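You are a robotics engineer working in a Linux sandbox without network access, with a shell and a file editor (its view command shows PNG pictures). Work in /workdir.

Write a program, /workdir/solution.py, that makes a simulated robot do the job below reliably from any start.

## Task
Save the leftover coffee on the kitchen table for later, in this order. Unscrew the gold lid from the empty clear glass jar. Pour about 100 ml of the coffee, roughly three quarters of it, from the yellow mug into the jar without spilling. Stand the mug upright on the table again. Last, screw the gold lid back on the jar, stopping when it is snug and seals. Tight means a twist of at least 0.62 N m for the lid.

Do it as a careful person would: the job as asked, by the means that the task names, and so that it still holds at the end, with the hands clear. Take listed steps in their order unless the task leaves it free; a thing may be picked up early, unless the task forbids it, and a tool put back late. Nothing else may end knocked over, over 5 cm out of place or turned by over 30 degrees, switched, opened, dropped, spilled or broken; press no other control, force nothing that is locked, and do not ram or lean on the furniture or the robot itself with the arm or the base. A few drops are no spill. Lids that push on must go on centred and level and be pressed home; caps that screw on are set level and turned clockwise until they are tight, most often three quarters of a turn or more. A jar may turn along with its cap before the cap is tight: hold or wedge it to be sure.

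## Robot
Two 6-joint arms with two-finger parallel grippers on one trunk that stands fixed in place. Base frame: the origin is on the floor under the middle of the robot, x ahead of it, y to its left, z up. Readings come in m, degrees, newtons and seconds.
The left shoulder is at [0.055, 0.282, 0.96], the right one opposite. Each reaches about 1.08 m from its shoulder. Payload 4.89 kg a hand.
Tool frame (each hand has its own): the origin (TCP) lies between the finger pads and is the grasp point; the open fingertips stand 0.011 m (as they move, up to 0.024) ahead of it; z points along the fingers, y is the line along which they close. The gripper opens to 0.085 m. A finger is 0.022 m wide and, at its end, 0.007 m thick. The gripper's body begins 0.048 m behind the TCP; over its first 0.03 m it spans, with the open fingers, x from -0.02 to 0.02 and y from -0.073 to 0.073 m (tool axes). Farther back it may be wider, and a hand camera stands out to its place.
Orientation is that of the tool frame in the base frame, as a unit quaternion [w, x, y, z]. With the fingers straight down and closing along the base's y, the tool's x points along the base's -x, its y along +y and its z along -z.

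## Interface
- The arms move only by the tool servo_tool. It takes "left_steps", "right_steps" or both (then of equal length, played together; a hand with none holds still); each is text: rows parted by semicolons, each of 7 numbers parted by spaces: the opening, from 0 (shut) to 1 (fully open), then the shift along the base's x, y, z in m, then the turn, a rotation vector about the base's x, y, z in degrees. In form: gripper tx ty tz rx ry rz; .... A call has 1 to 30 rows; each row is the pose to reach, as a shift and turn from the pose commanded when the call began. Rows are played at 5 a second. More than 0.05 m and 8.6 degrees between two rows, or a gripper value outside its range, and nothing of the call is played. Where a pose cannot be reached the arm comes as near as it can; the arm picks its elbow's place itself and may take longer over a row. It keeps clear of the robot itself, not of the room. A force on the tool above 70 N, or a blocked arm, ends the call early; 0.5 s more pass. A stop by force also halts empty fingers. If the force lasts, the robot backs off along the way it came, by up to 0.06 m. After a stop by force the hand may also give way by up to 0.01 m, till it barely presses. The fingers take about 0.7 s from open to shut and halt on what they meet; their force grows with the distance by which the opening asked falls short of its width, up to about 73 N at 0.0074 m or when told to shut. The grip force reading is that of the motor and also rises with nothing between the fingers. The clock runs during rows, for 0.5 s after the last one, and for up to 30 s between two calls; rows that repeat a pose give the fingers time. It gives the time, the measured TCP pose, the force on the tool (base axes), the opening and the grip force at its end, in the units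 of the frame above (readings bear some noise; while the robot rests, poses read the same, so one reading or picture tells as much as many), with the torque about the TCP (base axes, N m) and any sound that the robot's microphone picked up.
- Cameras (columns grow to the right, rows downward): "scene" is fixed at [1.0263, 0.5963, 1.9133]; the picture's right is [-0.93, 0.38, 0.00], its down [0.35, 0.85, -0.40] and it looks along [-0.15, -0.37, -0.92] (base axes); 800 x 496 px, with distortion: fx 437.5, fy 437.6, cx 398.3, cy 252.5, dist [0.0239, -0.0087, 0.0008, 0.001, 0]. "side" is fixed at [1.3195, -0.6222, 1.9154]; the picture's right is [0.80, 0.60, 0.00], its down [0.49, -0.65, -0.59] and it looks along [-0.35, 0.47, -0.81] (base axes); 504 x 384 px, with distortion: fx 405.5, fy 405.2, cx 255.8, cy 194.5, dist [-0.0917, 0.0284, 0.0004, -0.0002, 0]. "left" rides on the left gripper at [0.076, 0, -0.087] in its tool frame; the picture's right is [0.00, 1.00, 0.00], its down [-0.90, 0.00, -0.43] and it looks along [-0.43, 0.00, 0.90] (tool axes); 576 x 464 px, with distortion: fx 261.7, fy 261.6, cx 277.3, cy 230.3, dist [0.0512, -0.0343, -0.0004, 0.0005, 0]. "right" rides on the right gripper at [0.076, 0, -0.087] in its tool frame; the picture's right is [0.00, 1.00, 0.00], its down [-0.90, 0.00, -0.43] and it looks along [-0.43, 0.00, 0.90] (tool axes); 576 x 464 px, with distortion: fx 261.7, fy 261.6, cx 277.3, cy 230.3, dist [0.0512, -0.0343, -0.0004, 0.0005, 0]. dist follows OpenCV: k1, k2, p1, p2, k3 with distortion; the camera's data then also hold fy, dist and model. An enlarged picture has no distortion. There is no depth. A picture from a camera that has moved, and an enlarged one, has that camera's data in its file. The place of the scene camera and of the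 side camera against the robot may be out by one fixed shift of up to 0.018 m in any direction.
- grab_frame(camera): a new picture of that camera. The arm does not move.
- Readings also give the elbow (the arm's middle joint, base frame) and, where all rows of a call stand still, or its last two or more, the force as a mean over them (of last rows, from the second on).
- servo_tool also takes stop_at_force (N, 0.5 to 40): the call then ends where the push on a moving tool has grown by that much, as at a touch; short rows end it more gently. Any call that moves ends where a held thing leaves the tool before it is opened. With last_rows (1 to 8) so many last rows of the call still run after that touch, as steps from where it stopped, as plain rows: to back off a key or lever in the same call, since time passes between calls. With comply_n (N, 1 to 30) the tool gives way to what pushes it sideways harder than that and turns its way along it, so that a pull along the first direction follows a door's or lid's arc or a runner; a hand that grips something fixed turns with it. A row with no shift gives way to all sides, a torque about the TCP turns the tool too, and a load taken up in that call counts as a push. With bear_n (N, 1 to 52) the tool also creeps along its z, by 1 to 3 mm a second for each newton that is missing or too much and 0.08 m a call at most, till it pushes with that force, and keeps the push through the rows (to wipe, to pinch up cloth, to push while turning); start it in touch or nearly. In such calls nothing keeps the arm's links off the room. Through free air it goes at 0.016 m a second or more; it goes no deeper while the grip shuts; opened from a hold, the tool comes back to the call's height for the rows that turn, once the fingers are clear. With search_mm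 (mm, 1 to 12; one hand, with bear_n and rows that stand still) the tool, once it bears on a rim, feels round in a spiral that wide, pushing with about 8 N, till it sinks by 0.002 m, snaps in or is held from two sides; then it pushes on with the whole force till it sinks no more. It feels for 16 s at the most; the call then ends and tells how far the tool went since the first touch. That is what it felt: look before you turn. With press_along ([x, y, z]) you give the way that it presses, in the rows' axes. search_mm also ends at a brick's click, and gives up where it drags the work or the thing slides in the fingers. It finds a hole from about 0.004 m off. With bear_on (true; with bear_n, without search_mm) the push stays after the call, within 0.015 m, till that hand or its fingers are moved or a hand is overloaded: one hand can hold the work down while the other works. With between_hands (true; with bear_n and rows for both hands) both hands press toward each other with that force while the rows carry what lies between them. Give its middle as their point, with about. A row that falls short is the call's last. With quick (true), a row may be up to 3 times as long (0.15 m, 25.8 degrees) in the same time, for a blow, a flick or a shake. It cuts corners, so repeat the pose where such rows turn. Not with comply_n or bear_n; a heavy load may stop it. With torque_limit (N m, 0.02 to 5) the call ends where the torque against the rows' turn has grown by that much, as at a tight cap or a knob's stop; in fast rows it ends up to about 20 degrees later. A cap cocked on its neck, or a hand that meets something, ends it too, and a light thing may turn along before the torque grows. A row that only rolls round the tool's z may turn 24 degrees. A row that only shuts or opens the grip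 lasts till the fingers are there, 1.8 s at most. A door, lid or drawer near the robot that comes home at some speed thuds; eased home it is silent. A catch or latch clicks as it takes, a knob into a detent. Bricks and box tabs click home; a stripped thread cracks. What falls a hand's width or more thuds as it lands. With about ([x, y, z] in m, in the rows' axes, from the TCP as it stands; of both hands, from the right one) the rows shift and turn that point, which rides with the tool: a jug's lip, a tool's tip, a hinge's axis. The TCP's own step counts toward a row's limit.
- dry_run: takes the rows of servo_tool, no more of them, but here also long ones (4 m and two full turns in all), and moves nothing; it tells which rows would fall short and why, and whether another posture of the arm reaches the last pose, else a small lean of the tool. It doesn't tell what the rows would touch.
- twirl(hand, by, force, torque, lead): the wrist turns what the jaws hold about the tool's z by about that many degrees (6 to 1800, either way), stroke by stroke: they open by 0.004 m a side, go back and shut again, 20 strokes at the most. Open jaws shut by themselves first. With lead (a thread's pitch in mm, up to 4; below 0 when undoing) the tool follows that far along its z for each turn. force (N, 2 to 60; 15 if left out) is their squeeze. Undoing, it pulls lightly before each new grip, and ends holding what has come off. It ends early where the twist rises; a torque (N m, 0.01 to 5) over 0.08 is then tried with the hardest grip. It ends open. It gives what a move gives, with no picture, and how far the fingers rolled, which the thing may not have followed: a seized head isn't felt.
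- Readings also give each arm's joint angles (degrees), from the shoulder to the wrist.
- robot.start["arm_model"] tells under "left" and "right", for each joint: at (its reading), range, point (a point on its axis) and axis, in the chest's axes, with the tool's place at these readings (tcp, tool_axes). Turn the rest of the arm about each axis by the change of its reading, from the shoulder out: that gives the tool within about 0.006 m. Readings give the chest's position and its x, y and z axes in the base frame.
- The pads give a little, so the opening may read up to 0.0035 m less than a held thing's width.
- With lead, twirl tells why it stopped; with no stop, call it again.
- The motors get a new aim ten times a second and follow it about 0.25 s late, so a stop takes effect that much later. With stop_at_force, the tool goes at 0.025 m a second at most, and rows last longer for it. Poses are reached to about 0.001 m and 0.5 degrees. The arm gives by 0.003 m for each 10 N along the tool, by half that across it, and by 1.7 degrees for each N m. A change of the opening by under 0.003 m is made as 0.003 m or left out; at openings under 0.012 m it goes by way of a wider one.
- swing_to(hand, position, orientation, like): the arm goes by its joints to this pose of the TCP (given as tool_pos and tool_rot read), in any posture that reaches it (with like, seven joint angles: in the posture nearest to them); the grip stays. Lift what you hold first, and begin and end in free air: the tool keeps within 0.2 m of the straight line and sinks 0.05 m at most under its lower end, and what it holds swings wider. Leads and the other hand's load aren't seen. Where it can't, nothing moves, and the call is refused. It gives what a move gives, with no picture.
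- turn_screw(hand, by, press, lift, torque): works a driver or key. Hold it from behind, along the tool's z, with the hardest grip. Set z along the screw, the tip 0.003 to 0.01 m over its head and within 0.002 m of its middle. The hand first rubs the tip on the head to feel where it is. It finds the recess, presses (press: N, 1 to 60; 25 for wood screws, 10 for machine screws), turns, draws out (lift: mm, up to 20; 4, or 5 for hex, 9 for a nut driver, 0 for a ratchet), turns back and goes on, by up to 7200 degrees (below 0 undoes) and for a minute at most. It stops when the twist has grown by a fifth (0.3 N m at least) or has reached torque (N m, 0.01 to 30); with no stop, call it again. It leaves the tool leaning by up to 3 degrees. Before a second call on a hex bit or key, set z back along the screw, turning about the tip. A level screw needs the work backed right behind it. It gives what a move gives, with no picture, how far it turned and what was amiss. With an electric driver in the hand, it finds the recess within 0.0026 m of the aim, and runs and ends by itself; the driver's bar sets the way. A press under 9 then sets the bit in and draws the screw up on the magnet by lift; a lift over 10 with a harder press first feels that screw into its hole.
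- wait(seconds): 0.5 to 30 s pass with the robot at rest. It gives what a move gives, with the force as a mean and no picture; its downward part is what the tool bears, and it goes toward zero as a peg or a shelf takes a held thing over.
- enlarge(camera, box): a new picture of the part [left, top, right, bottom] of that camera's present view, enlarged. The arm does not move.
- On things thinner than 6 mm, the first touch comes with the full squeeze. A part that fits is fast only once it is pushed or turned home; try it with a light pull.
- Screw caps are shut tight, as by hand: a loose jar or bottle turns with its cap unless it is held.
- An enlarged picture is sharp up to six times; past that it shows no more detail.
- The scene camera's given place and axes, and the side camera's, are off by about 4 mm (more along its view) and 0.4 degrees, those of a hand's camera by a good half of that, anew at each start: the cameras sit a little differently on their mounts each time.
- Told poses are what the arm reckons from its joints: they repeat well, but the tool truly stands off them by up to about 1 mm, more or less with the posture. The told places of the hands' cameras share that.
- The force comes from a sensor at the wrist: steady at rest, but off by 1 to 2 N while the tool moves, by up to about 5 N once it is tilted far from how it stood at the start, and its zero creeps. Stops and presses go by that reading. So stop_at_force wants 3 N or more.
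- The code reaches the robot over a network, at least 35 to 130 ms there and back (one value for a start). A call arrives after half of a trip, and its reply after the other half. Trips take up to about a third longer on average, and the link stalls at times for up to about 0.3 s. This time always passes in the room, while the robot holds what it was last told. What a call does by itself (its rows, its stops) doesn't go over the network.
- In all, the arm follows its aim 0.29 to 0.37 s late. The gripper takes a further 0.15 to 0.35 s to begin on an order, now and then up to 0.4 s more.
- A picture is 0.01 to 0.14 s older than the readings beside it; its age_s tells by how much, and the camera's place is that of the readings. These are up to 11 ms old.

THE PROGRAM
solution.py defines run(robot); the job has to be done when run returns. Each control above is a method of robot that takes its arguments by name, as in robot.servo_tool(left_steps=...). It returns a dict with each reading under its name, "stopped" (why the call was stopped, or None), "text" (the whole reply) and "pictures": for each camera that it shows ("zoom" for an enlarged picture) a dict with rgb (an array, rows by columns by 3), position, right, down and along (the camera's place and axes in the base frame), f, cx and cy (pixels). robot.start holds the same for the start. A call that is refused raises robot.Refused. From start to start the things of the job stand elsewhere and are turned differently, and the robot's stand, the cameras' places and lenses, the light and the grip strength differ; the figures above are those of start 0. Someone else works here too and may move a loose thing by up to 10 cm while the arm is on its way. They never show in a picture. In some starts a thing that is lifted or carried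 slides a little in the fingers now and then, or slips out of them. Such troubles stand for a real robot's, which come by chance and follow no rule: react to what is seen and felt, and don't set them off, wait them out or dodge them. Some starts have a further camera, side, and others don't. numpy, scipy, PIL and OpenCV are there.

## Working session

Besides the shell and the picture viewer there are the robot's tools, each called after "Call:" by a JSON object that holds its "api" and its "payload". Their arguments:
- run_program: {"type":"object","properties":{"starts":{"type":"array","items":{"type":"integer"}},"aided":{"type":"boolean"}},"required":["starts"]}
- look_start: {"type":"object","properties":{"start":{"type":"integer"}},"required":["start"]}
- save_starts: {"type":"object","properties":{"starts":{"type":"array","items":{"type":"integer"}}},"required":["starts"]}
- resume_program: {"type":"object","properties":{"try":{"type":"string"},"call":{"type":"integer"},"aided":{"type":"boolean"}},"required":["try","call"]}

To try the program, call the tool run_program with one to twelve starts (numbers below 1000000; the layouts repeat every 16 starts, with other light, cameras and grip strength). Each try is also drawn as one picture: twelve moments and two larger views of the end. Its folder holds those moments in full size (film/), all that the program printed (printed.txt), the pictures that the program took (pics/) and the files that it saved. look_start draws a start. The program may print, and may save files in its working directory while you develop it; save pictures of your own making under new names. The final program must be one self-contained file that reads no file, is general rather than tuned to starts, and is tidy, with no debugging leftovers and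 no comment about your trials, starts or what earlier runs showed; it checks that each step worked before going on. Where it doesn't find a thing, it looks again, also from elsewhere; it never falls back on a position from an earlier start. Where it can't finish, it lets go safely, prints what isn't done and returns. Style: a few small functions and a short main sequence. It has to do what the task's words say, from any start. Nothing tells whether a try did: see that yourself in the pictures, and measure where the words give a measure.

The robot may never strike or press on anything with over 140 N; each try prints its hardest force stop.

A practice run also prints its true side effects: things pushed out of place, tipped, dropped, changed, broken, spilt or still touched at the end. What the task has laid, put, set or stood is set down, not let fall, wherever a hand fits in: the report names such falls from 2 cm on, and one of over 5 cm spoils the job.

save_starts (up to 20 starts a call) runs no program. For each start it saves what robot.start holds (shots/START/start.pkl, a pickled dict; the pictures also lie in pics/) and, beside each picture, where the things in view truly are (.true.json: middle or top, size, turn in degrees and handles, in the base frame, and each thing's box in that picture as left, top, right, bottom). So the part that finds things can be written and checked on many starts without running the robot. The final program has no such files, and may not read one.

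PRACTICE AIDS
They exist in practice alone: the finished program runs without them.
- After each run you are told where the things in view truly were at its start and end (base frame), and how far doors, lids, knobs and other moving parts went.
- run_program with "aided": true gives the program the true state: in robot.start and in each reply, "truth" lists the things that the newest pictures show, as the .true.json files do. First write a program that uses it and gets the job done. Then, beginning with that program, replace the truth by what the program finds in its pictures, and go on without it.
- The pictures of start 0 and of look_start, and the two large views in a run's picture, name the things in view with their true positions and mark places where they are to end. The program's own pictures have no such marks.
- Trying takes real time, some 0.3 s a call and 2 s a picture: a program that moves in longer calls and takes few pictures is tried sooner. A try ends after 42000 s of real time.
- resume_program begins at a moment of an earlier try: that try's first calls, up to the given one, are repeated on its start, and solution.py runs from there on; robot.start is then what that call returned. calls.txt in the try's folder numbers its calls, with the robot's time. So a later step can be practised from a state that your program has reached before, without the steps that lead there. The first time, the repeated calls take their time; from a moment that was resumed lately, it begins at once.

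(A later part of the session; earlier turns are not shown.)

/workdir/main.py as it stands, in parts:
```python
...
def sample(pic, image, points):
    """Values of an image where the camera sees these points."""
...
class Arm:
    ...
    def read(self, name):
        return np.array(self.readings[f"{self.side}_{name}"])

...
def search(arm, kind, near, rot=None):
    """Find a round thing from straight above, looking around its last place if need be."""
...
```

View /workdir/cloth95.png

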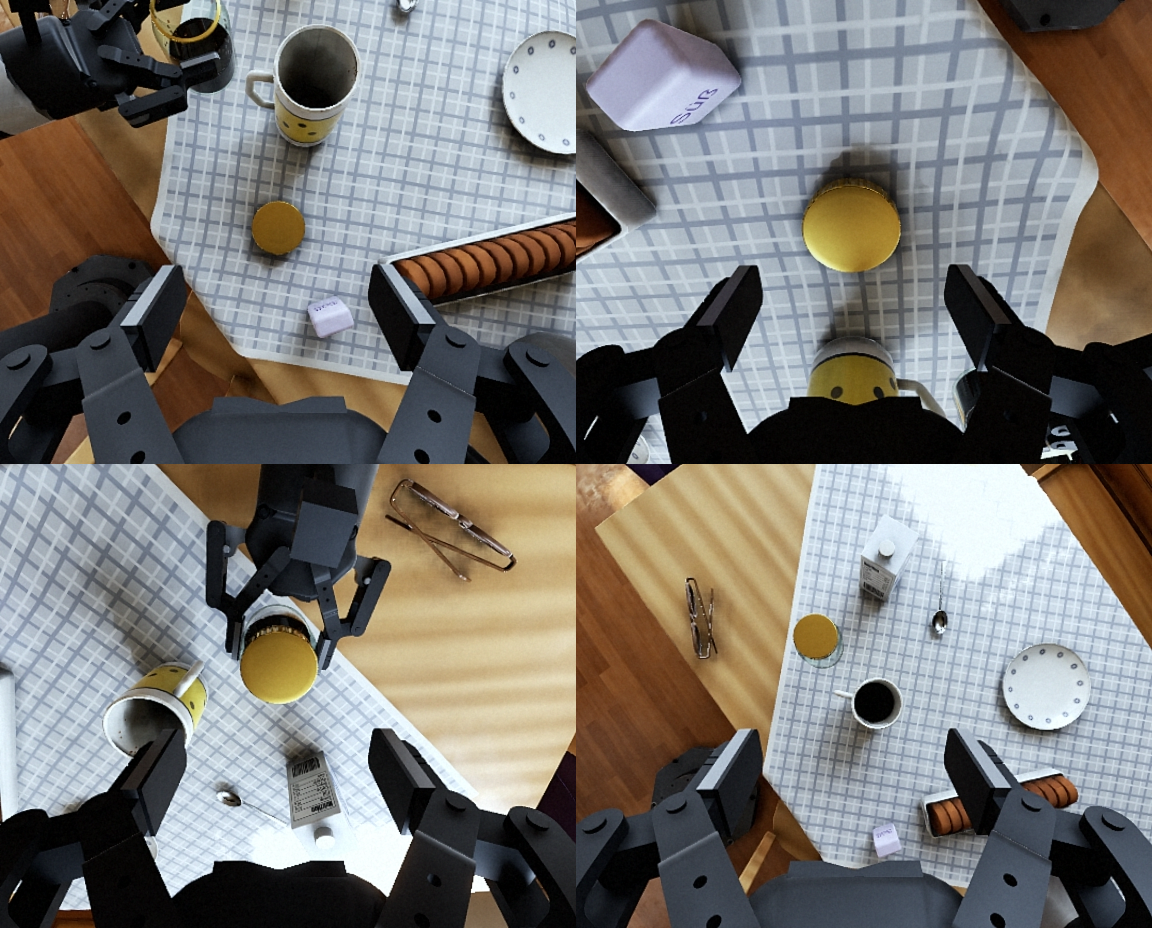

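```bash
cd /workdir && cat > lidgrip.py <<'EOF'
import re,sys,glob
def parse(l):
    p=[float(x) for x in re.search(r'p=\[(.*?)\]',l)[1].split()]
    m=re.search(r'lid\[([^\]]*)\] (-?\d+)/(\d+)',l)
    return p,[float(x) for x in m[1].split(',')] if m else None,int(m[3]) if m else None,float(re.search(r' o=([\d.]+)',l)[1])
for r in sys.argv[1:]:
  for d in sorted(glob.glob(f'runs/{r}_start*')):
    try: L=open(d+'/log.txt').read().split('\n')
    except: continue
    for i,l in enumerate(L):
        if l.startswith('== seat_lid'):
            S=[x for x in L[i:i+45] if x.startswith('[servo r')]
            k=[j for j,x in enumerate(S) if "'stop_at_force': 8" in x]
            if not k: continue
            out=[]
            for x in S[k[0]:k[0]+6]:
                p,lid,t,o=parse(x)
                if lid: out.append(f"z{p[2]*1000:.1f} d{(p[2]-lid[2])*1000:.0f} t{t}")
            print(d[5:],' | '.join(out))
EOF
python3 lidgrip.py 024 025 026 027 038 039
```

```text
024_start1001 z773.6 d15 t0 | z773.8 d16 t0 | z893.4 d15 t0 | z893.6 d16 t0 | z887.0 d16 t0 | z863.4 d15 t1
024_start2018 z774.5 d16 t2 | z774.4 d16 t1 | z893.7 d17 t1 | z892.9 d15 t3 | z887.2 d14 t2 | z863.1 d14 t1
024_start3011 z773.6 d15 t2 | z773.9 d15 t2 | z892.5 d15 t2 | z892.4 d15 t2 | z887.4 d15 t2 | z864.2 d15 t2
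024_start31415 z773.9 d15 t0 | z774.2 d16 t0 | z893.3 d15 t0 | z893.6 d16 t0 | z887.0 d16 t0 | z865.2 d16 t2
024_start40 z773.4 d14 t1 | z773.8 d15 t1 | z892.9 d15 t1 | z892.8 d15 t1 | z886.4 d14 t1 | z870.3 d14 t1
024_start40004 z774.1 d15 t0 | z774.2 d15 t0 | z892.8 d16 t0 | z892.9 d16 t1 | z886.7 d16 t1 | z863.0 d16 t0
024_start50005 z773.6 d15 t0 | z773.8 d15 t0 | z893.1 d15 t0 | z893.3 d15 t0 | z887.0 d15 t0 | z863.1 d15 t1
024_start600006 z773.1 d14 t0 | z773.4 d15 t0 | z892.9 d15 t1 | z892.7 d15 t0 | z887.1 d15 t1 | z870.4 d14 t1
024_start700007 z773.9 d15 t0 | z774.2 d15 t0 | z892.9 d16 t0 | z892.2 d15 t0 | z886.8 d16 t1 | z863.4 d15 t0
024_start812345 z773.1 d14 t0 | z773.5 d14 t1 | z892.9 d15 t1 | z893.3 d14 t1 | z886.9 d15 t1 | z862.6 d15 t1
024_start98765 z773.7 d15 t0 | z774.2 d15 t0 | z892.4 d15 t0 | z892.8 d16 t1 | z886.9 d16 t1 | z863.4 d15 t0
025_start4242 z774.4 d15 t0 | z774.6 d16 t0 | z892.8 d16 t0 | z892.9 d16 t2 | z863.7 d16 t1 | z862.8 d16 t0
025_start51 z774.8 d16 t0 | z774.9 d16 t0 | z892.7 d17 t0 | z892.0 d16 t0 | z864.4 d16 t0 | z863.0 d16 t1
025_start52 z774.2 d15 t0 | z774.4 d15 t0 | z892.6 d16 t0 | z893.4 d16 t0 | z864.1 d16 t0 | z862.6 d16 t1
025_start53 z774.0 d15 t0 | z774.2 d15 t0 | z892.9 d16 t0 | z892.7 d16 t0 | z872.0 d15 t0 | z872.2 d16 t0
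025_start55 z774.6 d16 t3 | z774.8 d16 t2 | z892.9 d16 t2 | z892.5 d16 t2 | z873.8 d16 t2 | z872.9 d16 t2
025_start56 z774.1 d15 t0 | z774.5 d15 t0 | z892.6 d16 t0 | z893.0 d16 t0 | z871.3 d15 t0 | z862.4 d15 t0
025_start600006 z773.9 d15 t1 | z773.9 d15 t0 | z892.7 d15 t0 | z893.3 d15 t0 | z863.2 d15 t0 | z862.0 d15 t0
025_start62 z774.0 d15 t0 | z774.3 d15 t1 | z892.8 d16 t1 | z893.1 d15 t1 | z863.3 d15 t1 | z862.5 d16 t0
025_start98765 z773.3 d14 t0 | z773.7 d15 t0 | z893.0 d15 t0 | z892.4 d14 t0 | z862.8 d15 t0 | z862.0 d15 t1
026_start48 z774.1 d15 t0 | z774.3 d16 t0 | z893.2 d16 t0 | z893.0 d16 t0 | z864.2 d16 t0 | z863.0 d16 t0
026_start51 z773.8 d15 t0 | z773.8 d15 t0 | z893.2 d15 t1 | z892.8 d15 t1 | z863.3 d15 t1 | z861.8 d15 t0
026_start52 z773.6 d15 t0 | z773.7 d15 t0 | z892.9 d15 t0 | z892.8 d15 t1 | z871.9 d15 t1 | z871.2 d15 t0
026_start52 z773.7 d15 t0 | z774.1 d15 t0 | z892.5 d15 t0 | z892.5 d15 t1 | z863.4 d15 t1 | z862.3 d15 t0
026_start53 z774.1 d15 t0 | z774.4 d15 t0 | z893.0 d16 t0 | z892.9 d16 t1 | z872.3 d15 t1 | z863.4 d15 t1
026_start54 z773.8 d15 t0 | z774.1 d15 t1 | z892.7 d16 t1 | z892.8 d16 t1 | z863.4 d15 t1 | z862.3 d15 t1
026_start55 z774.4 d15 t0 | z774.6 d16 t0 | z892.7 d16 t0 | z892.8 d16 t0 | z872.8 d16 t0 | z863.9 d16 t1
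026_start56 z774.5 d15 t0 | z775.0 d15 t4 | z892.2 d14 t4 | z892.0 d14 t3 | z862.7 d15 t3 | z861.3 d14 t2
026_start57 z773.3 d14 t0 | z773.5 d15 t0 | z893.7 d15 t0 | z893.3 d15 t1 | z863.5 d16 t1 | z861.9 d15 t0
027_start49 z774.7 d16 t0 | z775.1 d16 t0 | z893.3 d16 t0 | z892.5 d16 t0 | z864.5 d17 t1 | z863.4 d16 t1
027_start50 z773.6 d15 t0 | z774.0 d15 t0 | z893.1 d16 t0 | z893.1 d16 t0 | z864.0 d16 t0 | z862.7 d16 t0
027_start53 z773.6 d15 t0 | z773.7 d16 t0 | z893.1 d15 t0 | z893.5 d15 t0 | z863.1 d15 t1 | z861.9 d15 t1
027_start54 z774.0 d15 t0 | z774.7 d16 t0 | z892.6 d16 t0 | z892.1 d16 t0 | z871.8 d16 t0 | z864.1 d16 t1
027_start58 z774.3 d15 t0 | z774.7 d16 t0 | z892.6 d16 t0 | z892.7 d13 t1 | z860.7 d13 t1 | z859.7 d13 t1
027_start62 z774.6 d16 t0 | z774.7 d17 t0 | z892.2 d16 t0 | z892.2 d16 t1 | z865.0 d16 t1 | z863.5 d17 t2
038_start160051 z774.1 d15 t0 | z774.5 d15 t0 | z892.5 d15 t0 | z893.0 d16 t1 | z864.1 d16 t0 | z862.8 d16 t0
038_start64 z774.6 d16 t0 | z774.9 d16 t0 | z892.4 d16 t0 | z892.5 d16 t0 | z872.8 d17 t1 | z872.6 d17 t1
038_start67 z774.5 d15 t0 | z774.7 d16 t0 | z893.1 d16 t0 | z892.6 d16 t1 | z871.8 d16 t1 | z869.9 d16 t1
038_start71 z774.4 d15 t0 | z774.1 d16 t0 | z892.8 d16 t0 | z892.8 d11 t0 | z868.1 d11 t0 | z867.9 d11 t0
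038_start76 z774.1 d15 t0 | z774.2 d16 t0 | z893.0 d16 t0 | z892.6 d16 t0 | z871.7 d16 t0 | z871.3 d15 t0
038_start77 z774.3 d15 t0 | z774.6 d16 t0 | z892.6 d16 t0 | z892.4 d15 t0 | z864.1 d16 t0 | z862.9 d16 t0
038_start79 z774.4 d15 t0 | z774.5 d16 t0 | z892.8 d16 t0 | z893.0 d16 t0 | z864.0 d16 t1 | z862.8 d16 t1
039_start160051 z774.6 d16 t0 | z774.8 d16 t0 | z892.8 d16 t0 | z892.4 d16 t0 | z864.1 d16 t1 | z863.4 d16 t0
039_start64 z773.6 d15 t0 | z774.1 d16 t0 | z892.5 d15 t0 | z892.8 d16 t0 | z872.1 d16 t0 | z872.1 d16 t0
039_start69 z773.5 d14 t0 | z773.6 d15 t0 | z893.1 d15 t0 | z893.1 d15 t0 | z863.2 d15 t1 | z862.0 d15 t0
039_start93 z774.1 d15 t0 | z774.4 d15 t0 | z892.4 d16 t0 | z892.6 d16 t0 | z864.0 d16 t1 | z862.8 d16 t1
039_start94 z774.3 d15 t0 | z774.4 d15 t0 | z892.4 d15 t0 | z893.1 d16 t1 | z872.0 d16 t1 | z869.9 d16 t1
039_start95 z773.9 d15 t2 | z774.2 d16 t1 | z893.1 d10 t3 | z892.9 d10 t3 | z864.8 d10 t3 | z856.3 d9 t2
```

```bash
cd /workdir && cp main.py solution.py && cmp main.py main_v6.py && python3 -m pyflakes solution.py 2>&1 | head; awk 'length>120' solution.py | wc -l; grep -n "open(\|truth\|log(" solution.py; wc -l solution.py; md5sum solution.py; ls runs | grep -c "start320"
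```

```text
python3.13: No module named pyflakes
0
193:        first, second = (np.log([ndimage.gaussian_filter(sample(pic, colour + 20.0, self.spots), 1)
678 solution.py
d37d37f685d83d30f814658071f7374a  solution.py
0
```

Call:
{"api": "run_program", "payload": {"starts": [320068,320085,320102,320119,320136,320153,320170,320187,320204,320221,320238,320255]}}

```text
start 320068: the program ran to its end; ended at 291 s after 160 calls; force stops 0; side effects: none; picture: runs/040_start320068/film.png
truly, at the start (base frame, m): empty jar middle [0.686, 0.098, 0.8], turned 172.0 degrees; mug middle [0.82, -0.008, 0.8], turned 130.0 degrees; kitchen table top [0.945, -0.075, 0.75], turned -180.0 degrees; lid middle [0.685, 0.098, 0.845], turned 172.0 degrees; sweetener box middle [0.715, -0.22, 0.778], turned 165.0 degrees; folded glasses middle [0.675, 0.26, 0.771], turned -118.0 degrees
truly, at the end (base frame, m): empty jar middle [0.686, 0.1, 0.8], turned 176.0 degrees; mug middle [0.821, -0.009, 0.8], turned 130.0 degrees; kitchen table top [0.945, -0.075, 0.75], turned -180.0 degrees; lid middle [0.685, 0.101, 0.845], turned -85.0 degrees; folded glasses middle [0.675, 0.26, 0.771], turned -118.0 degrees; sweetener box middle [0.715, -0.22, 0.778], turned 165.0 degrees; jug lid middle [0.854, -0.446, 0.929], turned to -0.0 degrees (shut 0.0, open 75.0); biscuit middle [0.808, -0.239, 0.778], turned 156.0 degrees; biscuit middle [0.824, -0.246, 0.778], turned 157.0 degrees; biscuit middle [0.84, -0.252, 0.778], turned 157.0 degrees; biscuit middle [0.857, -0.259, 0.778], turned 157.0 degrees; thermal jug middle [0.837, -0.44, 0.84], turned 162.0 degrees; biscuit middle [0.873, -0.265, 0.778], turned 157.0 degrees; biscuit middle [0.889, -0.272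, 0.778], turned 157.0 degrees; biscuit middle [0.905, -0.279, 0.778], turned 157.0 degrees
truly, parts that move: jug lid turns from 0 (shut) to 75 (open) degrees: -0 at the start, -0 to -0 on the way, -0 at the end
The jar holds 103 ml of coffee.
The lid is tight at 0.88 N m.

start 320085: the program ran to its end; ended at 299 s after 158 calls; force stops 0; side effects: none; picture: runs/040_start320085/film.png
truly, at the start (base frame, m): empty jar middle [0.747, 0.106, 0.8], turned -83.0 degrees; mug middle [0.87, -0.008, 0.8], turned 130.0 degrees; kitchen table top [0.995, -0.075, 0.75], turned 180.0 degrees; lid middle [0.746, 0.107, 0.845], turned -83.0 degrees; folded glasses middle [0.725, 0.26, 0.771], turned -118.0 degrees; jug lid middle [0.904, -0.446, 0.929], turned to -0.0 degrees (shut 0.0, open 75.0); sweetener box middle [0.765, -0.22, 0.778], turned 165.0 degrees; biscuit middle [0.857, -0.242, 0.778], turned 158.0 degrees; biscuit middle [0.873, -0.249, 0.778], turned 158.0 degrees; thermal jug middle [0.887, -0.44, 0.84], turned 162.0 degrees; biscuit middle [0.889, -0.256, 0.778], turned 158.0 degrees
truly, at the end (base frame, m): empty jar middle [0.746, 0.108, 0.8], turned -86.0 degrees; mug middle [0.869, -0.008, 0.8], turned 133.0 degrees; kitchen table top [0.995, -0.075, 0.75], turned 180.0 degrees; lid middle [0.745, 0.109, 0.845], turned 8.0 degrees; folded glasses middle [0.725, 0.26, 0.771], turned -118.0 degrees; sweetener box middle [0.765, -0.22, 0.778], turned 165.0 degrees; jug lid middle [0.904, -0.446, 0.929], turned to -0.0 degrees (shut 0.0, open 75.0); biscuit middle [0.858, -0.24, 0.778], turned 156.0 degrees; biscuit middle [0.874, -0.246, 0.778], turned 157.0 degrees; biscuit middle [0.89, -0.253, 0.778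], turned 157.0 degrees; biscuit middle [0.907, -0.259, 0.778], turned 157.0 degrees
truly, parts that move: jug lid turns from 0 (shut) to 75 (open) degrees: -0 at the start, -0 to -0 on the way, -0 at the end
The jar holds 101 ml of coffee.
The lid is tight at 0.85 N m.

start 320102: the program ran to its end; ended at 316 s after 163 calls; force stops 0; side effects: none; picture: runs/040_start320102/film.png
truly, at the start (base frame, m): empty jar middle [0.818, 0.106, 0.8], turned -179.0 degrees; mug middle [0.92, -0.008, 0.8], turned 130.0 degrees; kitchen table top [1.045, -0.075, 0.75], turned 180.0 degrees; folded glasses middle [0.775, 0.26, 0.771], turned -118.0 degrees; lid middle [0.817, 0.107, 0.845], turned -179.0 degrees
truly, at the end (base frame, m): empty jar middle [0.775, 0.081, 0.8], turned -178.0 degrees; mug middle [0.919, -0.008, 0.8], turned 135.0 degrees; kitchen table top [1.045, -0.075, 0.75], turned 180.0 degrees; lid middle [0.774, 0.082, 0.845], turned -80.0 degrees; folded glasses middle [0.775, 0.26, 0.771], turned -118.0 degrees; sweetener box middle [0.815, -0.22, 0.778], turned 165.0 degrees; jug lid middle [0.954, -0.446, 0.929], turned to -0.0 degrees (shut 0.0, open 75.0); biscuit middle [0.908, -0.24, 0.778], turned 157.0 degrees
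truly, parts that move: jug lid turns from 0 (shut) to 75 (open) degrees: -0 at the start, -0 to -0 on the way, -0 at the end
The jar holds 104 ml of coffee.
The lid is tight at 0.85 N m.

start 320119: the program ran to its end; ended at 298 s after 160 calls; force stops 0; side effects: none; picture: runs/040_start320119/film.png
truly, at the start (base frame, m): empty jar middle [0.69, 0.097, 0.8], turned -3.0 degrees; mug middle [0.82, -0.008, 0.8], turned 130.0 degrees; kitchen table top [0.945, -0.075, 0.75], turned 180.0 degrees; sweetener box middle [0.715, -0.22, 0.778], turned 165.0 degrees; lid middle [0.689, 0.097, 0.845], turned -3.0 degrees; biscuit middle [0.807, -0.242, 0.778], turned 158.0 degrees; folded glasses middle [0.675, 0.26, 0.771], turned -118.0 degrees; biscuit middle [0.823, -0.249, 0.778], turned 158.0 degrees; jug lid middle [0.854, -0.446, 0.929], turned to -0.0 degrees (shut 0.0, open 75.0); biscuit middle [0.839, -0.256, 0.778], turned 158.0 degrees
truly, at the end (base frame, m): empty jar middle [0.691, 0.097, 0.8], turned -2.0 degrees; mug middle [0.82, -0.009, 0.8], turned 130.0 degrees; kitchen table top [0.945, -0.075, 0.75], turned 180.0 degrees; lid middle [0.69, 0.098, 0.845], turned 102.0 degrees; folded glasses middle [0.675, 0.26, 0.771], turned -118.0 degrees; sweetener box middle [0.715, -0.22, 0.778], turned 165.0 degrees; jug lid middle [0.854, -0.446, 0.929], turned to -0.0 degrees (shut 0.0, open 75.0); biscuit middle [0.808, -0.24, 0.778], turned 156.0 degrees; biscuit middle [0.824, -0.246, 0.778], turned 156.0 degrees; biscuit middle [0.84, -0.253, 0.778], turned 157.0 degrees; biscuit middle [0.856, -0.259, 0.778], turned 157.0 degrees; thermal jug middle [0.837, -0.44, 0.84], turned 162.0 degrees; biscuit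 middle [0.873, -0.266, 0.778], turned 157.0 degrees; biscuit middle [0.889, -0.272, 0.778], turned 157.0 degrees; biscuit middle [0.905, -0.279, 0.778], turned 157.0 degrees
truly, parts that move: jug lid turns from 0 (shut) to 75 (open) degrees: -0 at the start, -0 to -0 on the way, -0 at the end
The jar holds 100 ml of coffee.
The lid is tight at 0.86 N m.

start 320136: the program ran to its end; ended at 298 s after 160 calls; force stops 0; side effects: none; picture: runs/040_start320136/film.png
truly, at the start (base frame, m): empty jar middle [0.742, 0.054, 0.8], turned -6.0 degrees; mug middle [0.87, -0.058, 0.8], turned 130.0 degrees; kitchen table top [0.995, -0.125, 0.75], turned 180.0 degrees; lid middle [0.741, 0.055, 0.845], turned -6.0 degrees; folded glasses middle [0.725, 0.21, 0.771], turned -118.0 degrees
truly, at the end (base frame, m): empty jar middle [0.742, 0.056, 0.8], turned -4.0 degrees; mug middle [0.871, -0.058, 0.8], turned 129.0 degrees; kitchen table top [0.995, -0.125, 0.75], turned 180.0 degrees; folded glasses middle [0.725, 0.21, 0.771], turned -118.0 degrees; lid middle [0.741, 0.057, 0.845], turned 98.0 degrees; sweetener box middle [0.765, -0.27, 0.778], turned 165.0 degrees; biscuit middle [0.858, -0.29, 0.778], turned 156.0 degrees; biscuit middle [0.874, -0.296, 0.778], turned 157.0 degrees; jug lid middle [0.904, -0.496, 0.929], turned to -0.0 degrees (shut 0.0, open 75.0); biscuit middle [0.89, -0.303, 0.778], turned 157.0 degrees; biscuit middle [0.906, -0.309, 0.778], turned 157.0 degrees
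truly, parts that move: jug lid turns from 0 (shut) to 75 (open) degrees: -0 at the start, -0 to -0 on the way, -0 at the end
The jar holds 95 ml of coffee.
The lid is tight at 0.89 N m.

start 320153: the program ran to its end; ended at 308 s after 160 calls; force stops 0; side effects: none; picture: runs/040_start320153/film.png
truly, at the start (base frame, m): empty jar middle [0.695, 0.093, 0.8], turned 80.0 degrees; mug middle [0.82, -0.008, 0.8], turned 130.0 degrees; kitchen table top [0.945, -0.075, 0.75], turned 180.0 degrees; sweetener box middle [0.715, -0.22, 0.778], turned 165.0 degrees; lid middle [0.694, 0.094, 0.845], turned 80.0 degrees; biscuit middle [0.807, -0.242, 0.778], turned 158.0 degrees; jug lid middle [0.854, -0.446, 0.929], turned to -0.0 degrees (shut 0.0, open 75.0); folded glasses middle [0.675, 0.26, 0.771], turned -118.0 degrees; biscuit middle [0.823, -0.249, 0.778], turned 158.0 degrees; biscuit middle [0.839, -0.256, 0.778], turned 158.0 degrees; biscuit middle [0.855, -0.262, 0.778], turned 158.0 degrees
truly, at the end (base frame, m): empty jar middle [0.693, 0.096, 0.8], turned 84.0 degrees; mug middle [0.821, -0.008, 0.8], turned 130.0 degrees; kitchen table top [0.945, -0.075, 0.75], turned 180.0 degrees; lid middle [0.692, 0.097, 0.845], turned -178.0 degrees; folded glasses middle [0.675, 0.26, 0.771], turned -118.0 degrees; sweetener box middle [0.715, -0.22, 0.778], turned 165.0 degrees; jug lid middle [0.854, -0.446, 0.929], turned to -0.0 degrees (shut 0.0, open 75.0); biscuit middle [0.808, -0.24, 0.778], turned 156.0 degrees; biscuit middle [0.824, -0.246, 0.778], turned 157.0 degrees; biscuit middle [0.84, -0.253, 0.778], turned 157.0 degrees; biscuit middle [0.856, -0.259, 0.778], turned 157.0 degrees; thermal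 jug middle [0.837, -0.44, 0.84], turned 162.0 degrees; biscuit middle [0.873, -0.266, 0.778], turned 157.0 degrees; biscuit middle [0.889, -0.272, 0.778], turned 157.0 degrees; biscuit middle [0.905, -0.279, 0.778], turned 157.0 degrees
truly, parts that move: jug lid turns from 0 (shut) to 75 (open) degrees: -0 at the start, -0 to -0 on the way, -0 at the end
The jar holds 99 ml of coffee.
The lid is tight at 0.84 N m.

start 320170: the program ran to its end; ended at 308 s after 163 calls; force stops 0; side effects: none; picture: runs/040_start320170/film.png
truly, at the start (base frame, m): empty jar middle [0.873, 0.111, 0.8], turned -2.0 degrees; mug middle [0.87, -0.008, 0.8], turned 130.0 degrees; kitchen table top [0.995, -0.075, 0.75], turned -180.0 degrees; folded glasses middle [0.725, 0.26, 0.771], turned -118.0 degrees; sweetener box middle [0.765, -0.22, 0.778], turned 165.0 degrees
truly, at the end (base frame, m): empty jar middle [0.786, 0.07, 0.8], turned -2.0 degrees; mug middle [0.868, -0.009, 0.8], turned 144.0 degrees; kitchen table top [0.995, -0.075, 0.75], turned -180.0 degrees; folded glasses middle [0.725, 0.26, 0.771], turned -118.0 degrees; sweetener box middle [0.765, -0.219, 0.778], turned 164.0 degrees; lid middle [0.788, 0.07, 0.845], turned 94.0 degrees; jug lid middle [0.904, -0.446, 0.929], turned to -0.0 degrees (shut 0.0, open 75.0); biscuit middle [0.858, -0.239, 0.778], turned 156.0 degrees; biscuit middle [0.874, -0.246, 0.778], turned 157.0 degrees; biscuit middle [0.89, -0.252, 0.778], turned 157.0 degrees; biscuit middle [0.906, -0.259, 0.778], turned 157.0 degrees
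truly, parts that move: jug lid turns from 0 (shut) to 75 (open) degrees: -0 at the start, -0 to -0 on the way, -0 at the end
The jar holds 101 ml of coffee.
The lid is tight at 0.90 N m.

start 320187: the program ran to its end; ended at 532 s after 250 calls; force stops 0; side effects: none; picture: runs/040_start320187/film.png
truly, at the start (base frame, m): empty jar middle [0.715, 0.11, 0.8], turned 179.0 degrees; mug middle [0.82, -0.008, 0.8], turned 130.0 degrees; kitchen table top [0.945, -0.075, 0.75], turned -180.0 degrees; lid middle [0.714, 0.111, 0.845], turned 179.0 degrees; folded glasses middle [0.675, 0.26, 0.771], turned -118.0 degrees; sweetener box middle [0.715, -0.22, 0.778], turned 165.0 degrees
truly, at the end (base frame, m): empty jar middle [0.714, 0.116, 0.8], turned -176.0 degrees; mug middle [0.821, -0.008, 0.8], turned 129.0 degrees; kitchen table top [0.945, -0.075, 0.75], turned -180.0 degrees; lid middle [0.713, 0.117, 0.845], turned -20.0 degrees; folded glasses middle [0.675, 0.26, 0.771], turned -118.0 degrees; sweetener box middle [0.715, -0.22, 0.778], turned 165.0 degrees; jug lid middle [0.854, -0.446, 0.929], turned to -0.0 degrees (shut 0.0, open 75.0); biscuit middle [0.807, -0.239, 0.778], turned 157.0 degrees; biscuit middle [0.824, -0.246, 0.778], turned 157.0 degrees; biscuit middle [0.84, -0.252, 0.778], turned 157.0 degrees; biscuit middle [0.856, -0.259, 0.778], turned 157.0 degrees; thermal jug middle [0.837, -0.44, 0.84], turned 162.0 degrees; biscuit middle [0.873, -0.265, 0.778], turned 158.0 degrees; biscuit middle [0.889, -0.272, 0.778], turned 158.0 degrees; biscuit middle [0.905, -0.278, 0.778], turned 158.0 degrees
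truly, parts that move: jug lid turns from 0 (shut) to 75 (open) degrees: -0 at the start, -0 to -0 on the way, -0 at the end
The jar holds 98 ml of coffee.
Mishap: the right arm did not get there (out of reach).
The lid is tight at 0.86 N m.

start 320204: the program ran to its end; ended at 291 s after 157 calls; force stops 0; side effects: none; picture: runs/040_start320204/film.png
truly, at the start (base frame, m): empty jar middle [0.686, 0.096, 0.8], turned 178.0 degrees; mug middle [0.82, -0.008, 0.8], turned 130.0 degrees; kitchen table top [0.945, -0.075, 0.75], turned 180.0 degrees; lid middle [0.685, 0.097, 0.845], turned 178.0 degrees; folded glasses middle [0.675, 0.26, 0.771], turned -118.0 degrees
truly, at the end (base frame, m): empty jar middle [0.687, 0.096, 0.8], turned 177.0 degrees; mug middle [0.82, -0.009, 0.8], turned 131.0 degrees; kitchen table top [0.945, -0.075, 0.75], turned 180.0 degrees; lid middle [0.686, 0.097, 0.845], turned -76.0 degrees; folded glasses middle [0.675, 0.26, 0.771], turned -118.0 degrees; sweetener box middle [0.715, -0.22, 0.778], turned 165.0 degrees; jug lid middle [0.854, -0.446, 0.929], turned to -0.0 degrees (shut 0.0, open 75.0); biscuit middle [0.808, -0.24, 0.778], turned 156.0 degrees; biscuit middle [0.824, -0.246, 0.778], turned 157.0 degrees; biscuit middle [0.84, -0.253, 0.778], turned 157.0 degrees; biscuit middle [0.856, -0.259, 0.778], turned 157.0 degrees; thermal jug middle [0.837, -0.44, 0.84], turned 162.0 degrees; biscuit middle [0.873, -0.266, 0.778], turned 157.0 degrees; biscuit middle [0.889, -0.272, 0.778], turned 157.0 degrees; biscuit middle [0.905, -0.279, 0.778], turned 156.0 degrees
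truly, parts that move: jug lid turns from 0 (shut) to 75 (open) degrees: -0 at the start, -0 to -0 on the way, -0 at the end
The jar holds 99 ml of coffee.
The lid is tight at 0.87 N m.

start 320221: the program ran to its end; ended at 346 s after 183 calls; force stops 0; side effects: none; picture: runs/040_start320221/film.png
truly, at the start (base frame, m): empty jar middle [0.688, 0.1, 0.8], turned 76.0 degrees; mug middle [0.82, -0.008, 0.8], turned 130.0 degrees; kitchen table top [0.945, -0.075, 0.75], turned 180.0 degrees; sweetener box middle [0.715, -0.22, 0.778], turned 165.0 degrees; biscuit middle [0.807, -0.242, 0.778], turned 158.0 degrees; lid middle [0.687, 0.101, 0.845], turned 76.0 degrees; folded glasses middle [0.675, 0.26, 0.771], turned -118.0 degrees; biscuit middle [0.823, -0.249, 0.778], turned 158.0 degrees; jug lid middle [0.854, -0.446, 0.929], turned to -0.0 degrees (shut 0.0, open 75.0); biscuit middle [0.839, -0.256, 0.778], turned 158.0 degrees; biscuit middle [0.855, -0.262, 0.778], turned 158.0 degrees; biscuit middle [0.872, -0.269, 0.778], turned 158.0 degrees; biscuit middle [0.888, -0.275, 0.778], turned 158.0 degrees; thermal jug middle [0.837, -0.44, 0.84], turned 162.0 degrees; biscuit middle [0.904, -0.282, 0.778], turned 158.0 degrees
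truly, at the end (base frame, m): empty jar middle [0.687, 0.099, 0.8], turned 73.0 degrees; mug middle [0.819, -0.01, 0.8], turned 142.0 degrees; kitchen table top [0.945, -0.075, 0.75], turned 180.0 degrees; lid middle [0.686, 0.099, 0.845], turned 176.0 degrees; folded glasses middle [0.675, 0.26, 0.771], turned -118.0 degrees; sweetener box middle [0.715, -0.22, 0.778], turned 165.0 degrees; jug lid middle [0.854, -0.446, 0.929], turned to -0.0 degrees (shut 0.0, open 75.0); biscuit middle [0.808, -0.24, 0.778], turned 156.0 degrees; biscuit middle [0.824, -0.246, 0.778], turned 157.0 degrees; biscuit middle [0.84, -0.253, 0.778], turned 157.0 degrees; biscuit middle [0.856, -0.259, 0.778], turned 157.0 degrees; thermal jug middle [0.837, -0.44, 0.84], turned 162.0 degrees; biscuit middle [0.873, -0.266, 0.778], turned 157.0 degrees; biscuit middle [0.889, -0.272, 0.778], turned 157.0 degrees; biscuit middle [0.905, -0.279, 0.778], turned 157.0 degrees
truly, parts that move: jug lid turns from 0 (shut) to 75 (open) degrees: -0 at the start, -0 to -0 on the way, -0 at the end
The jar holds 88 ml of coffee.
The jar holds 100 ml of coffee.
The lid is tight at 0.86 N m.

start 320238: the program ran to its end; ended at 303 s after 159 calls; force stops 0; side effects: none; picture: runs/040_start320238/film.png
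truly, at the start (base frame, m): empty jar middle [0.75, 0.096, 0.8], turned -92.0 degrees; mug middle [0.87, -0.008, 0.8], turned 130.0 degrees; kitchen table top [0.995, -0.075, 0.75], turned 180.0 degrees; lid middle [0.749, 0.097, 0.845], turned -92.0 degrees; folded glasses middle [0.725, 0.26, 0.771], turned -118.0 degrees; sweetener box middle [0.765, -0.22, 0.778], turned 165.0 degrees
truly, at the end (base frame, m): empty jar middle [0.747, 0.098, 0.8], turned -90.0 degrees; mug middle [0.871, -0.009, 0.8], turned 133.0 degrees; kitchen table top [0.995, -0.075, 0.75], turned 180.0 degrees; lid middle [0.746, 0.099, 0.845], turned 10.0 degrees; folded glasses middle [0.725, 0.26, 0.771], turned -118.0 degrees; sweetener box middle [0.765, -0.22, 0.778], turned 165.0 degrees; jug lid middle [0.904, -0.446, 0.929], turned to -0.0 degrees (shut 0.0, open 75.0); biscuit middle [0.858, -0.24, 0.778], turned 156.0 degrees; biscuit middle [0.874, -0.246, 0.778], turned 157.0 degrees; biscuit middle [0.89, -0.253, 0.778], turned 157.0 degrees; biscuit middle [0.907, -0.259, 0.778], turned 157.0 degrees
truly, parts that move: jug lid turns from 0 (shut) to 75 (open) degrees: -0 at the start, -0 to -0 on the way, -0 at the end
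The jar holds 94 ml of coffee.
The lid is tight at 0.82 N m.

start 320255: the program ran to its end; ended at 311 s after 165 calls; force stops 0; side effects: none; picture: runs/040_start320255/film.png
truly, at the start (base frame, m): empty jar middle [0.813, 0.108, 0.8], turned 96.0 degrees; mug middle [0.82, -0.008, 0.8], turned 130.0 degrees; kitchen table top [0.945, -0.075, 0.75], turned 180.0 degrees; folded glasses middle [0.675, 0.26, 0.771], turned -118.0 degrees; sweetener box middle [0.715, -0.22, 0.778], turned 165.0 degrees; lid middle [0.813, 0.108, 0.845], turned 96.0 degrees
truly, at the end (base frame, m): empty jar middle [0.767, 0.096, 0.8], turned 93.0 degrees; mug middle [0.822, -0.008, 0.8], turned 130.0 degrees; kitchen table top [0.945, -0.075, 0.75], turned 180.0 degrees; folded glasses middle [0.675, 0.26, 0.771], turned -118.0 degrees; sweetener box middle [0.717, -0.219, 0.778], turned 161.0 degrees; lid middle [0.768, 0.095, 0.845], turned -161.0 degrees; jug lid middle [0.854, -0.446, 0.929], turned to -0.0 degrees (shut 0.0, open 75.0); biscuit middle [0.808, -0.24, 0.778], turned 156.0 degrees; biscuit middle [0.824, -0.246, 0.778], turned 157.0 degrees; biscuit middle [0.84, -0.253, 0.778], turned 157.0 degrees; biscuit middle [0.856, -0.259, 0.778], turned 157.0 degrees; thermal jug middle [0.837, -0.44, 0.84], turned 162.0 degrees; biscuit middle [0.873, -0.266, 0.778], turned 157.0 degrees; biscuit middle [0.889, -0.272, 0.778], turned 157.0 degrees; biscuit middle [0.905, -0.279, 0.778], turned 157.0 degrees
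truly, parts that move: jug lid turns from 0 (shut) to 75 (open) degrees: -0 at the start, -0 to -0 on the way, -0 at the end
The jar holds 102 ml of coffee.
The lid is tight at 0.82 N m.
```

```bash
cd /workdir && wc -l runs/040_start320187/calls.txt && sed -n 160,260p runs/040_start320187/calls.txt | cut -c1-170; python3 -c "
from PIL import Image
import glob
ds=sorted(glob.glob('runs/040_start*'))
o=Image.new('RGB',(4*400,3*330))
for i,d in enumerate(ds):
    f=sorted(glob.glob(d+'/pics/*_right.png'))[-1]
    o.paste(Image.open(f).resize((400,322)),((i%4)*400,(i//4)*330))
o.save('ends040.png')"
```

```text
250 runs/040_start320187/calls.txt
160 359.3 s servo_tool
161 361.7 s servo_tool
162 363.4 s servo_tool
163 364.9 s servo_tool
164 366.9 s servo_tool
165 369.0 s servo_tool
166 373.2 s swing_to
167 375.2 s servo_tool
168 376.6 s swing_to
169 379.4 s servo_tool
170 379.5 s grab_frame
171 381.0 s servo_tool
172 381.2 s grab_frame
173 383.3 s servo_tool
174 383.4 s grab_frame
175 385.7 s servo_tool
176 385.9 s grab_frame
177 389.6 s servo_tool
178 392.0 s servo_tool
179 393.0 s servo_tool
180 393.1 s grab_frame
181 396.0 s servo_tool
182 396.1 s grab_frame
183 399.1 s servo_tool
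184 401.8 s servo_tool
185 403.3 s servo_tool
186 404.3 s servo_tool
187 407.5 s servo_tool
188 409.1 s servo_tool
189 410.1 s servo_tool
190 412.1 s servo_tool
191 415.3 s servo_tool
192 417.8 s servo_tool
193 419.3 s servo_tool
194 420.3 s servo_tool
195 423.5 s servo_tool
196 425.7 s servo_tool
197 426.7 s servo_tool
198 429.5 s servo_tool
199 431.3 s servo_tool
200 435.5 s servo_tool
201 437.1 s servo_tool
202 438.7 s servo_tool
203 440.3 s servo_tool
204 442.3 s servo_tool
205 446.9 s servo_tool
206 447.0 s grab_frame
207 448.9 s servo_tool
208 449.0 s grab_frame
209 450.7 s servo_tool
210 450.9 s grab_frame
211 453.0 s servo_tool
212 453.1 s grab_frame
213 456.8 s servo_tool
214 459.0 s servo_tool
215 460.0 s servo_tool
216 460.1 s grab_frame
217 462.0 s servo_tool
218 462.1 s grab_frame
219 466.8 s servo_tool
220 466.9 s grab_frame
221 469.9 s servo_tool
222 472.6 s servo_tool
223 474.2 s servo_tool
224 477.0 s servo_tool
225 480.5 s servo_tool
226 484.3 s servo_tool
227 486.3 s servo_tool
228 489.3 s servo_tool
229 491.1 s servo_tool
230 494.8 s servo_tool
231 497.1 s servo_tool
232 500.1 s servo_tool
233 502.5 s servo_tool
234 508.9 s servo_tool
235 510.2 s servo_tool
236 511.4 s servo_tool
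237 512.8 s servo_tool
238 514.0 s servo_tool
239 515.1 s servo_tool
240 516.5 s servo_tool
241 517.9 s servo_tool
242 519.7 s servo_tool
243 521.3 s servo_tool
244 521.4 s grab_frame
245 523.0 s servo_tool
246 524.9 s servo_tool
247 526.1 s servo_tool
248 528.6 s swing_to
249 530.6 s servo_tool
250 532.0 s swing_to
```

View /workdir/runs/040_start320187/film.png

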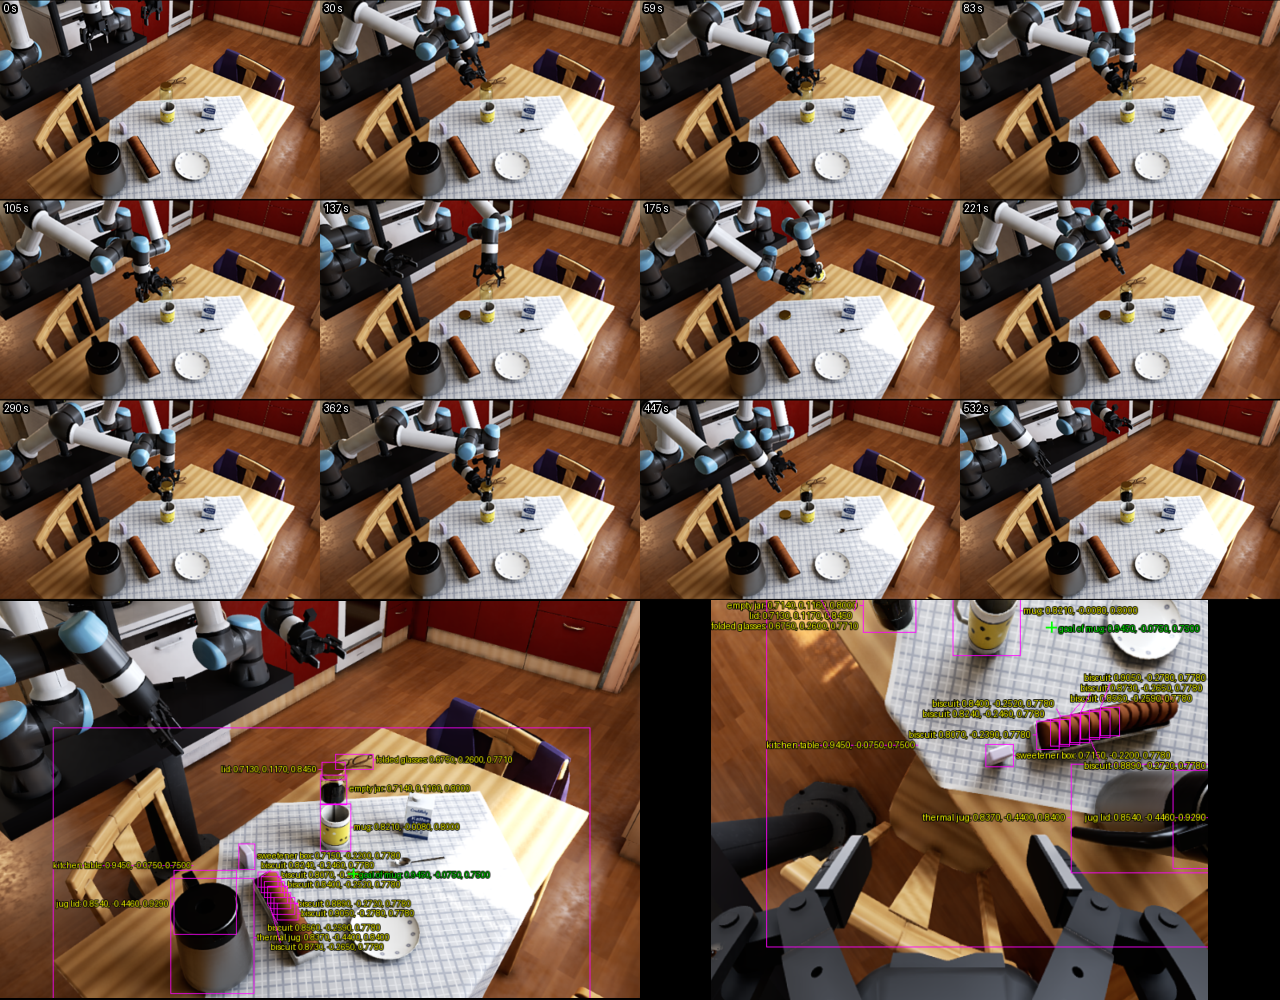

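View /workdir/ends040.png

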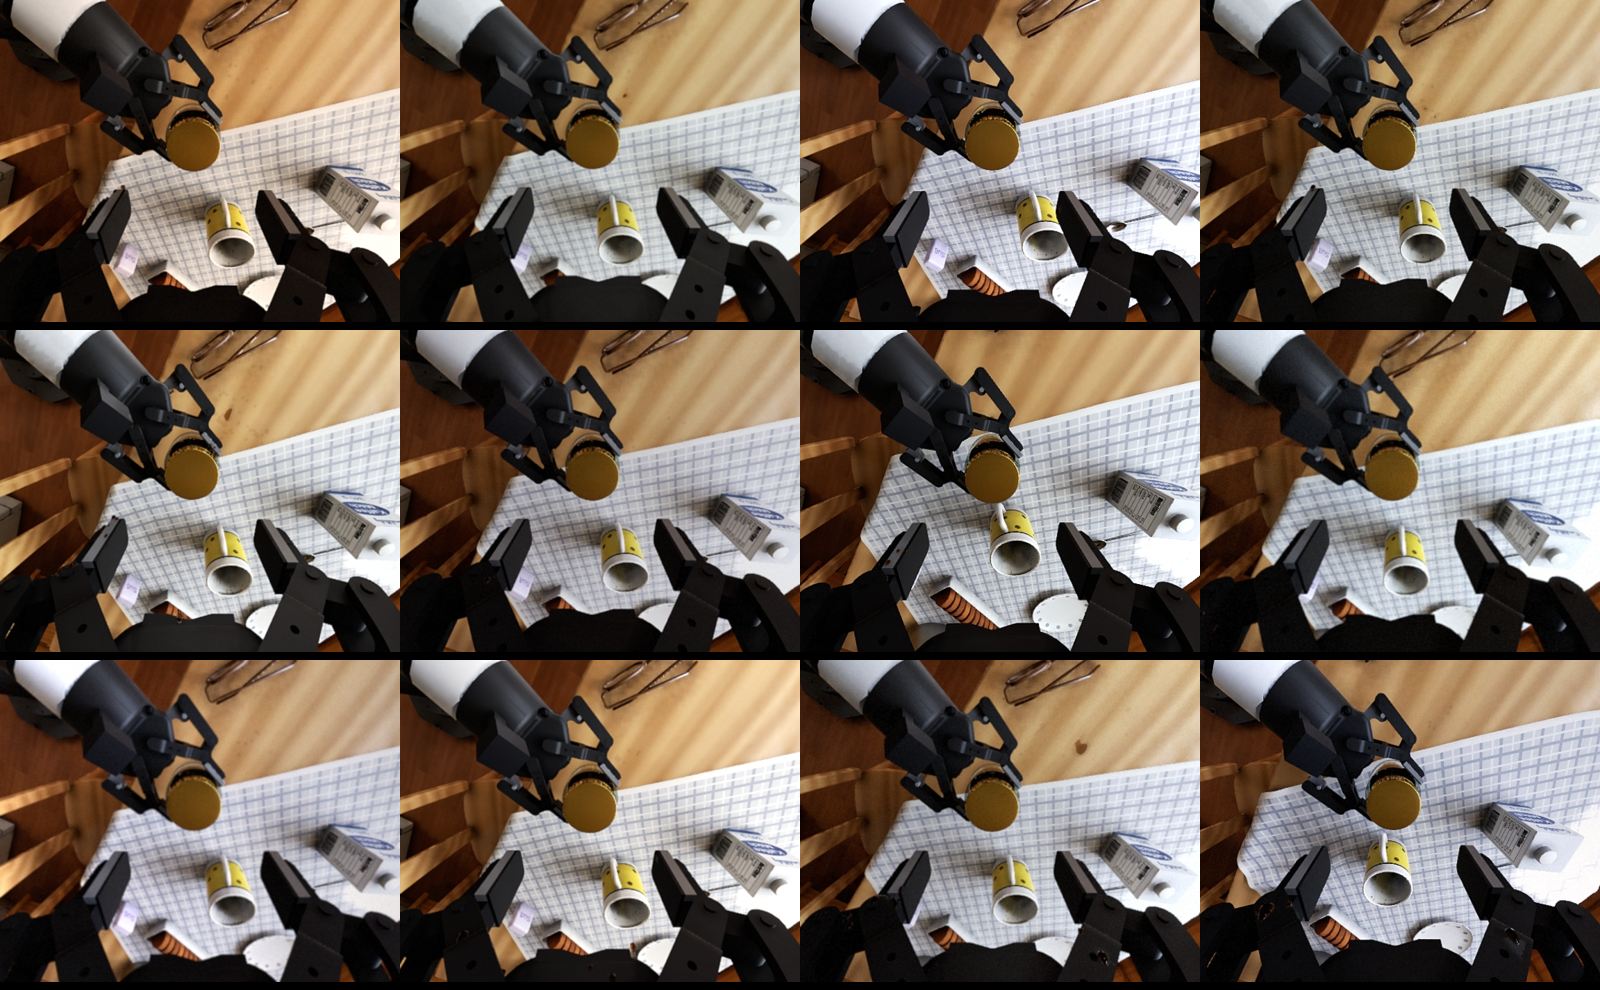

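```bash
cd /workdir && cat > spots.py <<'EOF'
import sys,glob,json,numpy as np
from PIL import Image
from scipy import ndimage
sys.path.insert(0,'.')
import main as M
def load(f):
    j=json.load(open(f[:-4]+'.json')); j['rgb']=np.array(Image.open(f).convert('RGB'))
    for k in('position','right','down','along'): j[k]=np.array(j[k])
    return j
def top(f,c,half=0.16,n=400):
    p=load(f); s=np.linspace(half,-half,n); X,Y=np.meshgrid(s,s,indexing='ij')
    P=np.stack([c[0]+X,c[1]+Y,0*X+0.751],-1)
    return Image.fromarray(np.stack([M.sample(p,p['rgb'][...,k].astype(float),P) for k in range(3)],-1).astype('uint8'))
ds=sys.argv[2:]
o=Image.new('RGB',(400*len(ds),1200))
for i,d in enumerate(ds):
    fs=sorted(glob.glob(f'runs/{d}/pics/*_right.png'))
    c=load(fs[3])['position']
    for r,f in enumerate((fs[3],fs[-8],fs[-1])): o.paste(top(f,c+[0,0.04,0]),(400*i,400*r))
o.save(sys.argv[1])
EOF
python3 spots.py spots.png 040_start320136 040_start320238 040_start320068 040_start320119; sed -n 118,160p runs/040_start320187/calls.txt | tr '\n' ';'
```

```text
118 225.7 s grab_frame;119 227.8 s servo_tool;120 227.9 s grab_frame;121 230.0 s servo_tool;122 230.1 s grab_frame;123 233.8 s servo_tool;124 235.6 s servo_tool;125 236.6 s servo_tool;126 236.7 s grab_frame;127 238.7 s servo_tool;128 238.8 s grab_frame;129 243.5 s servo_tool;130 243.6 s grab_frame;131 246.6 s servo_tool;132 248.4 s servo_tool;133 250.0 s servo_tool;134 252.8 s servo_tool;135 255.4 s servo_tool;136 256.4 s servo_tool;137 274.4 s servo_tool;138 278.2 s servo_tool;139 280.8 s servo_tool;140 283.8 s servo_tool;141 286.0 s servo_tool;142 289.8 s servo_tool;143 293.2 s servo_tool;144 296.2 s servo_tool;145 298.8 s servo_tool;146 305.6 s servo_tool;147 308.8 s servo_tool;148 311.7 s servo_tool;149 314.2 s servo_tool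;150 321.0 s servo_tool;151 323.9 s servo_tool;152 326.9 s servo_tool;153 329.3 s servo_tool;154 337.3 s servo_tool;155 340.4 s servo_tool;156 343.4 s servo_tool;157 345.9 s servo_tool;158 353.1 s servo_tool;159 356.3 s servo_tool;160 359.3 s servo_tool;
```

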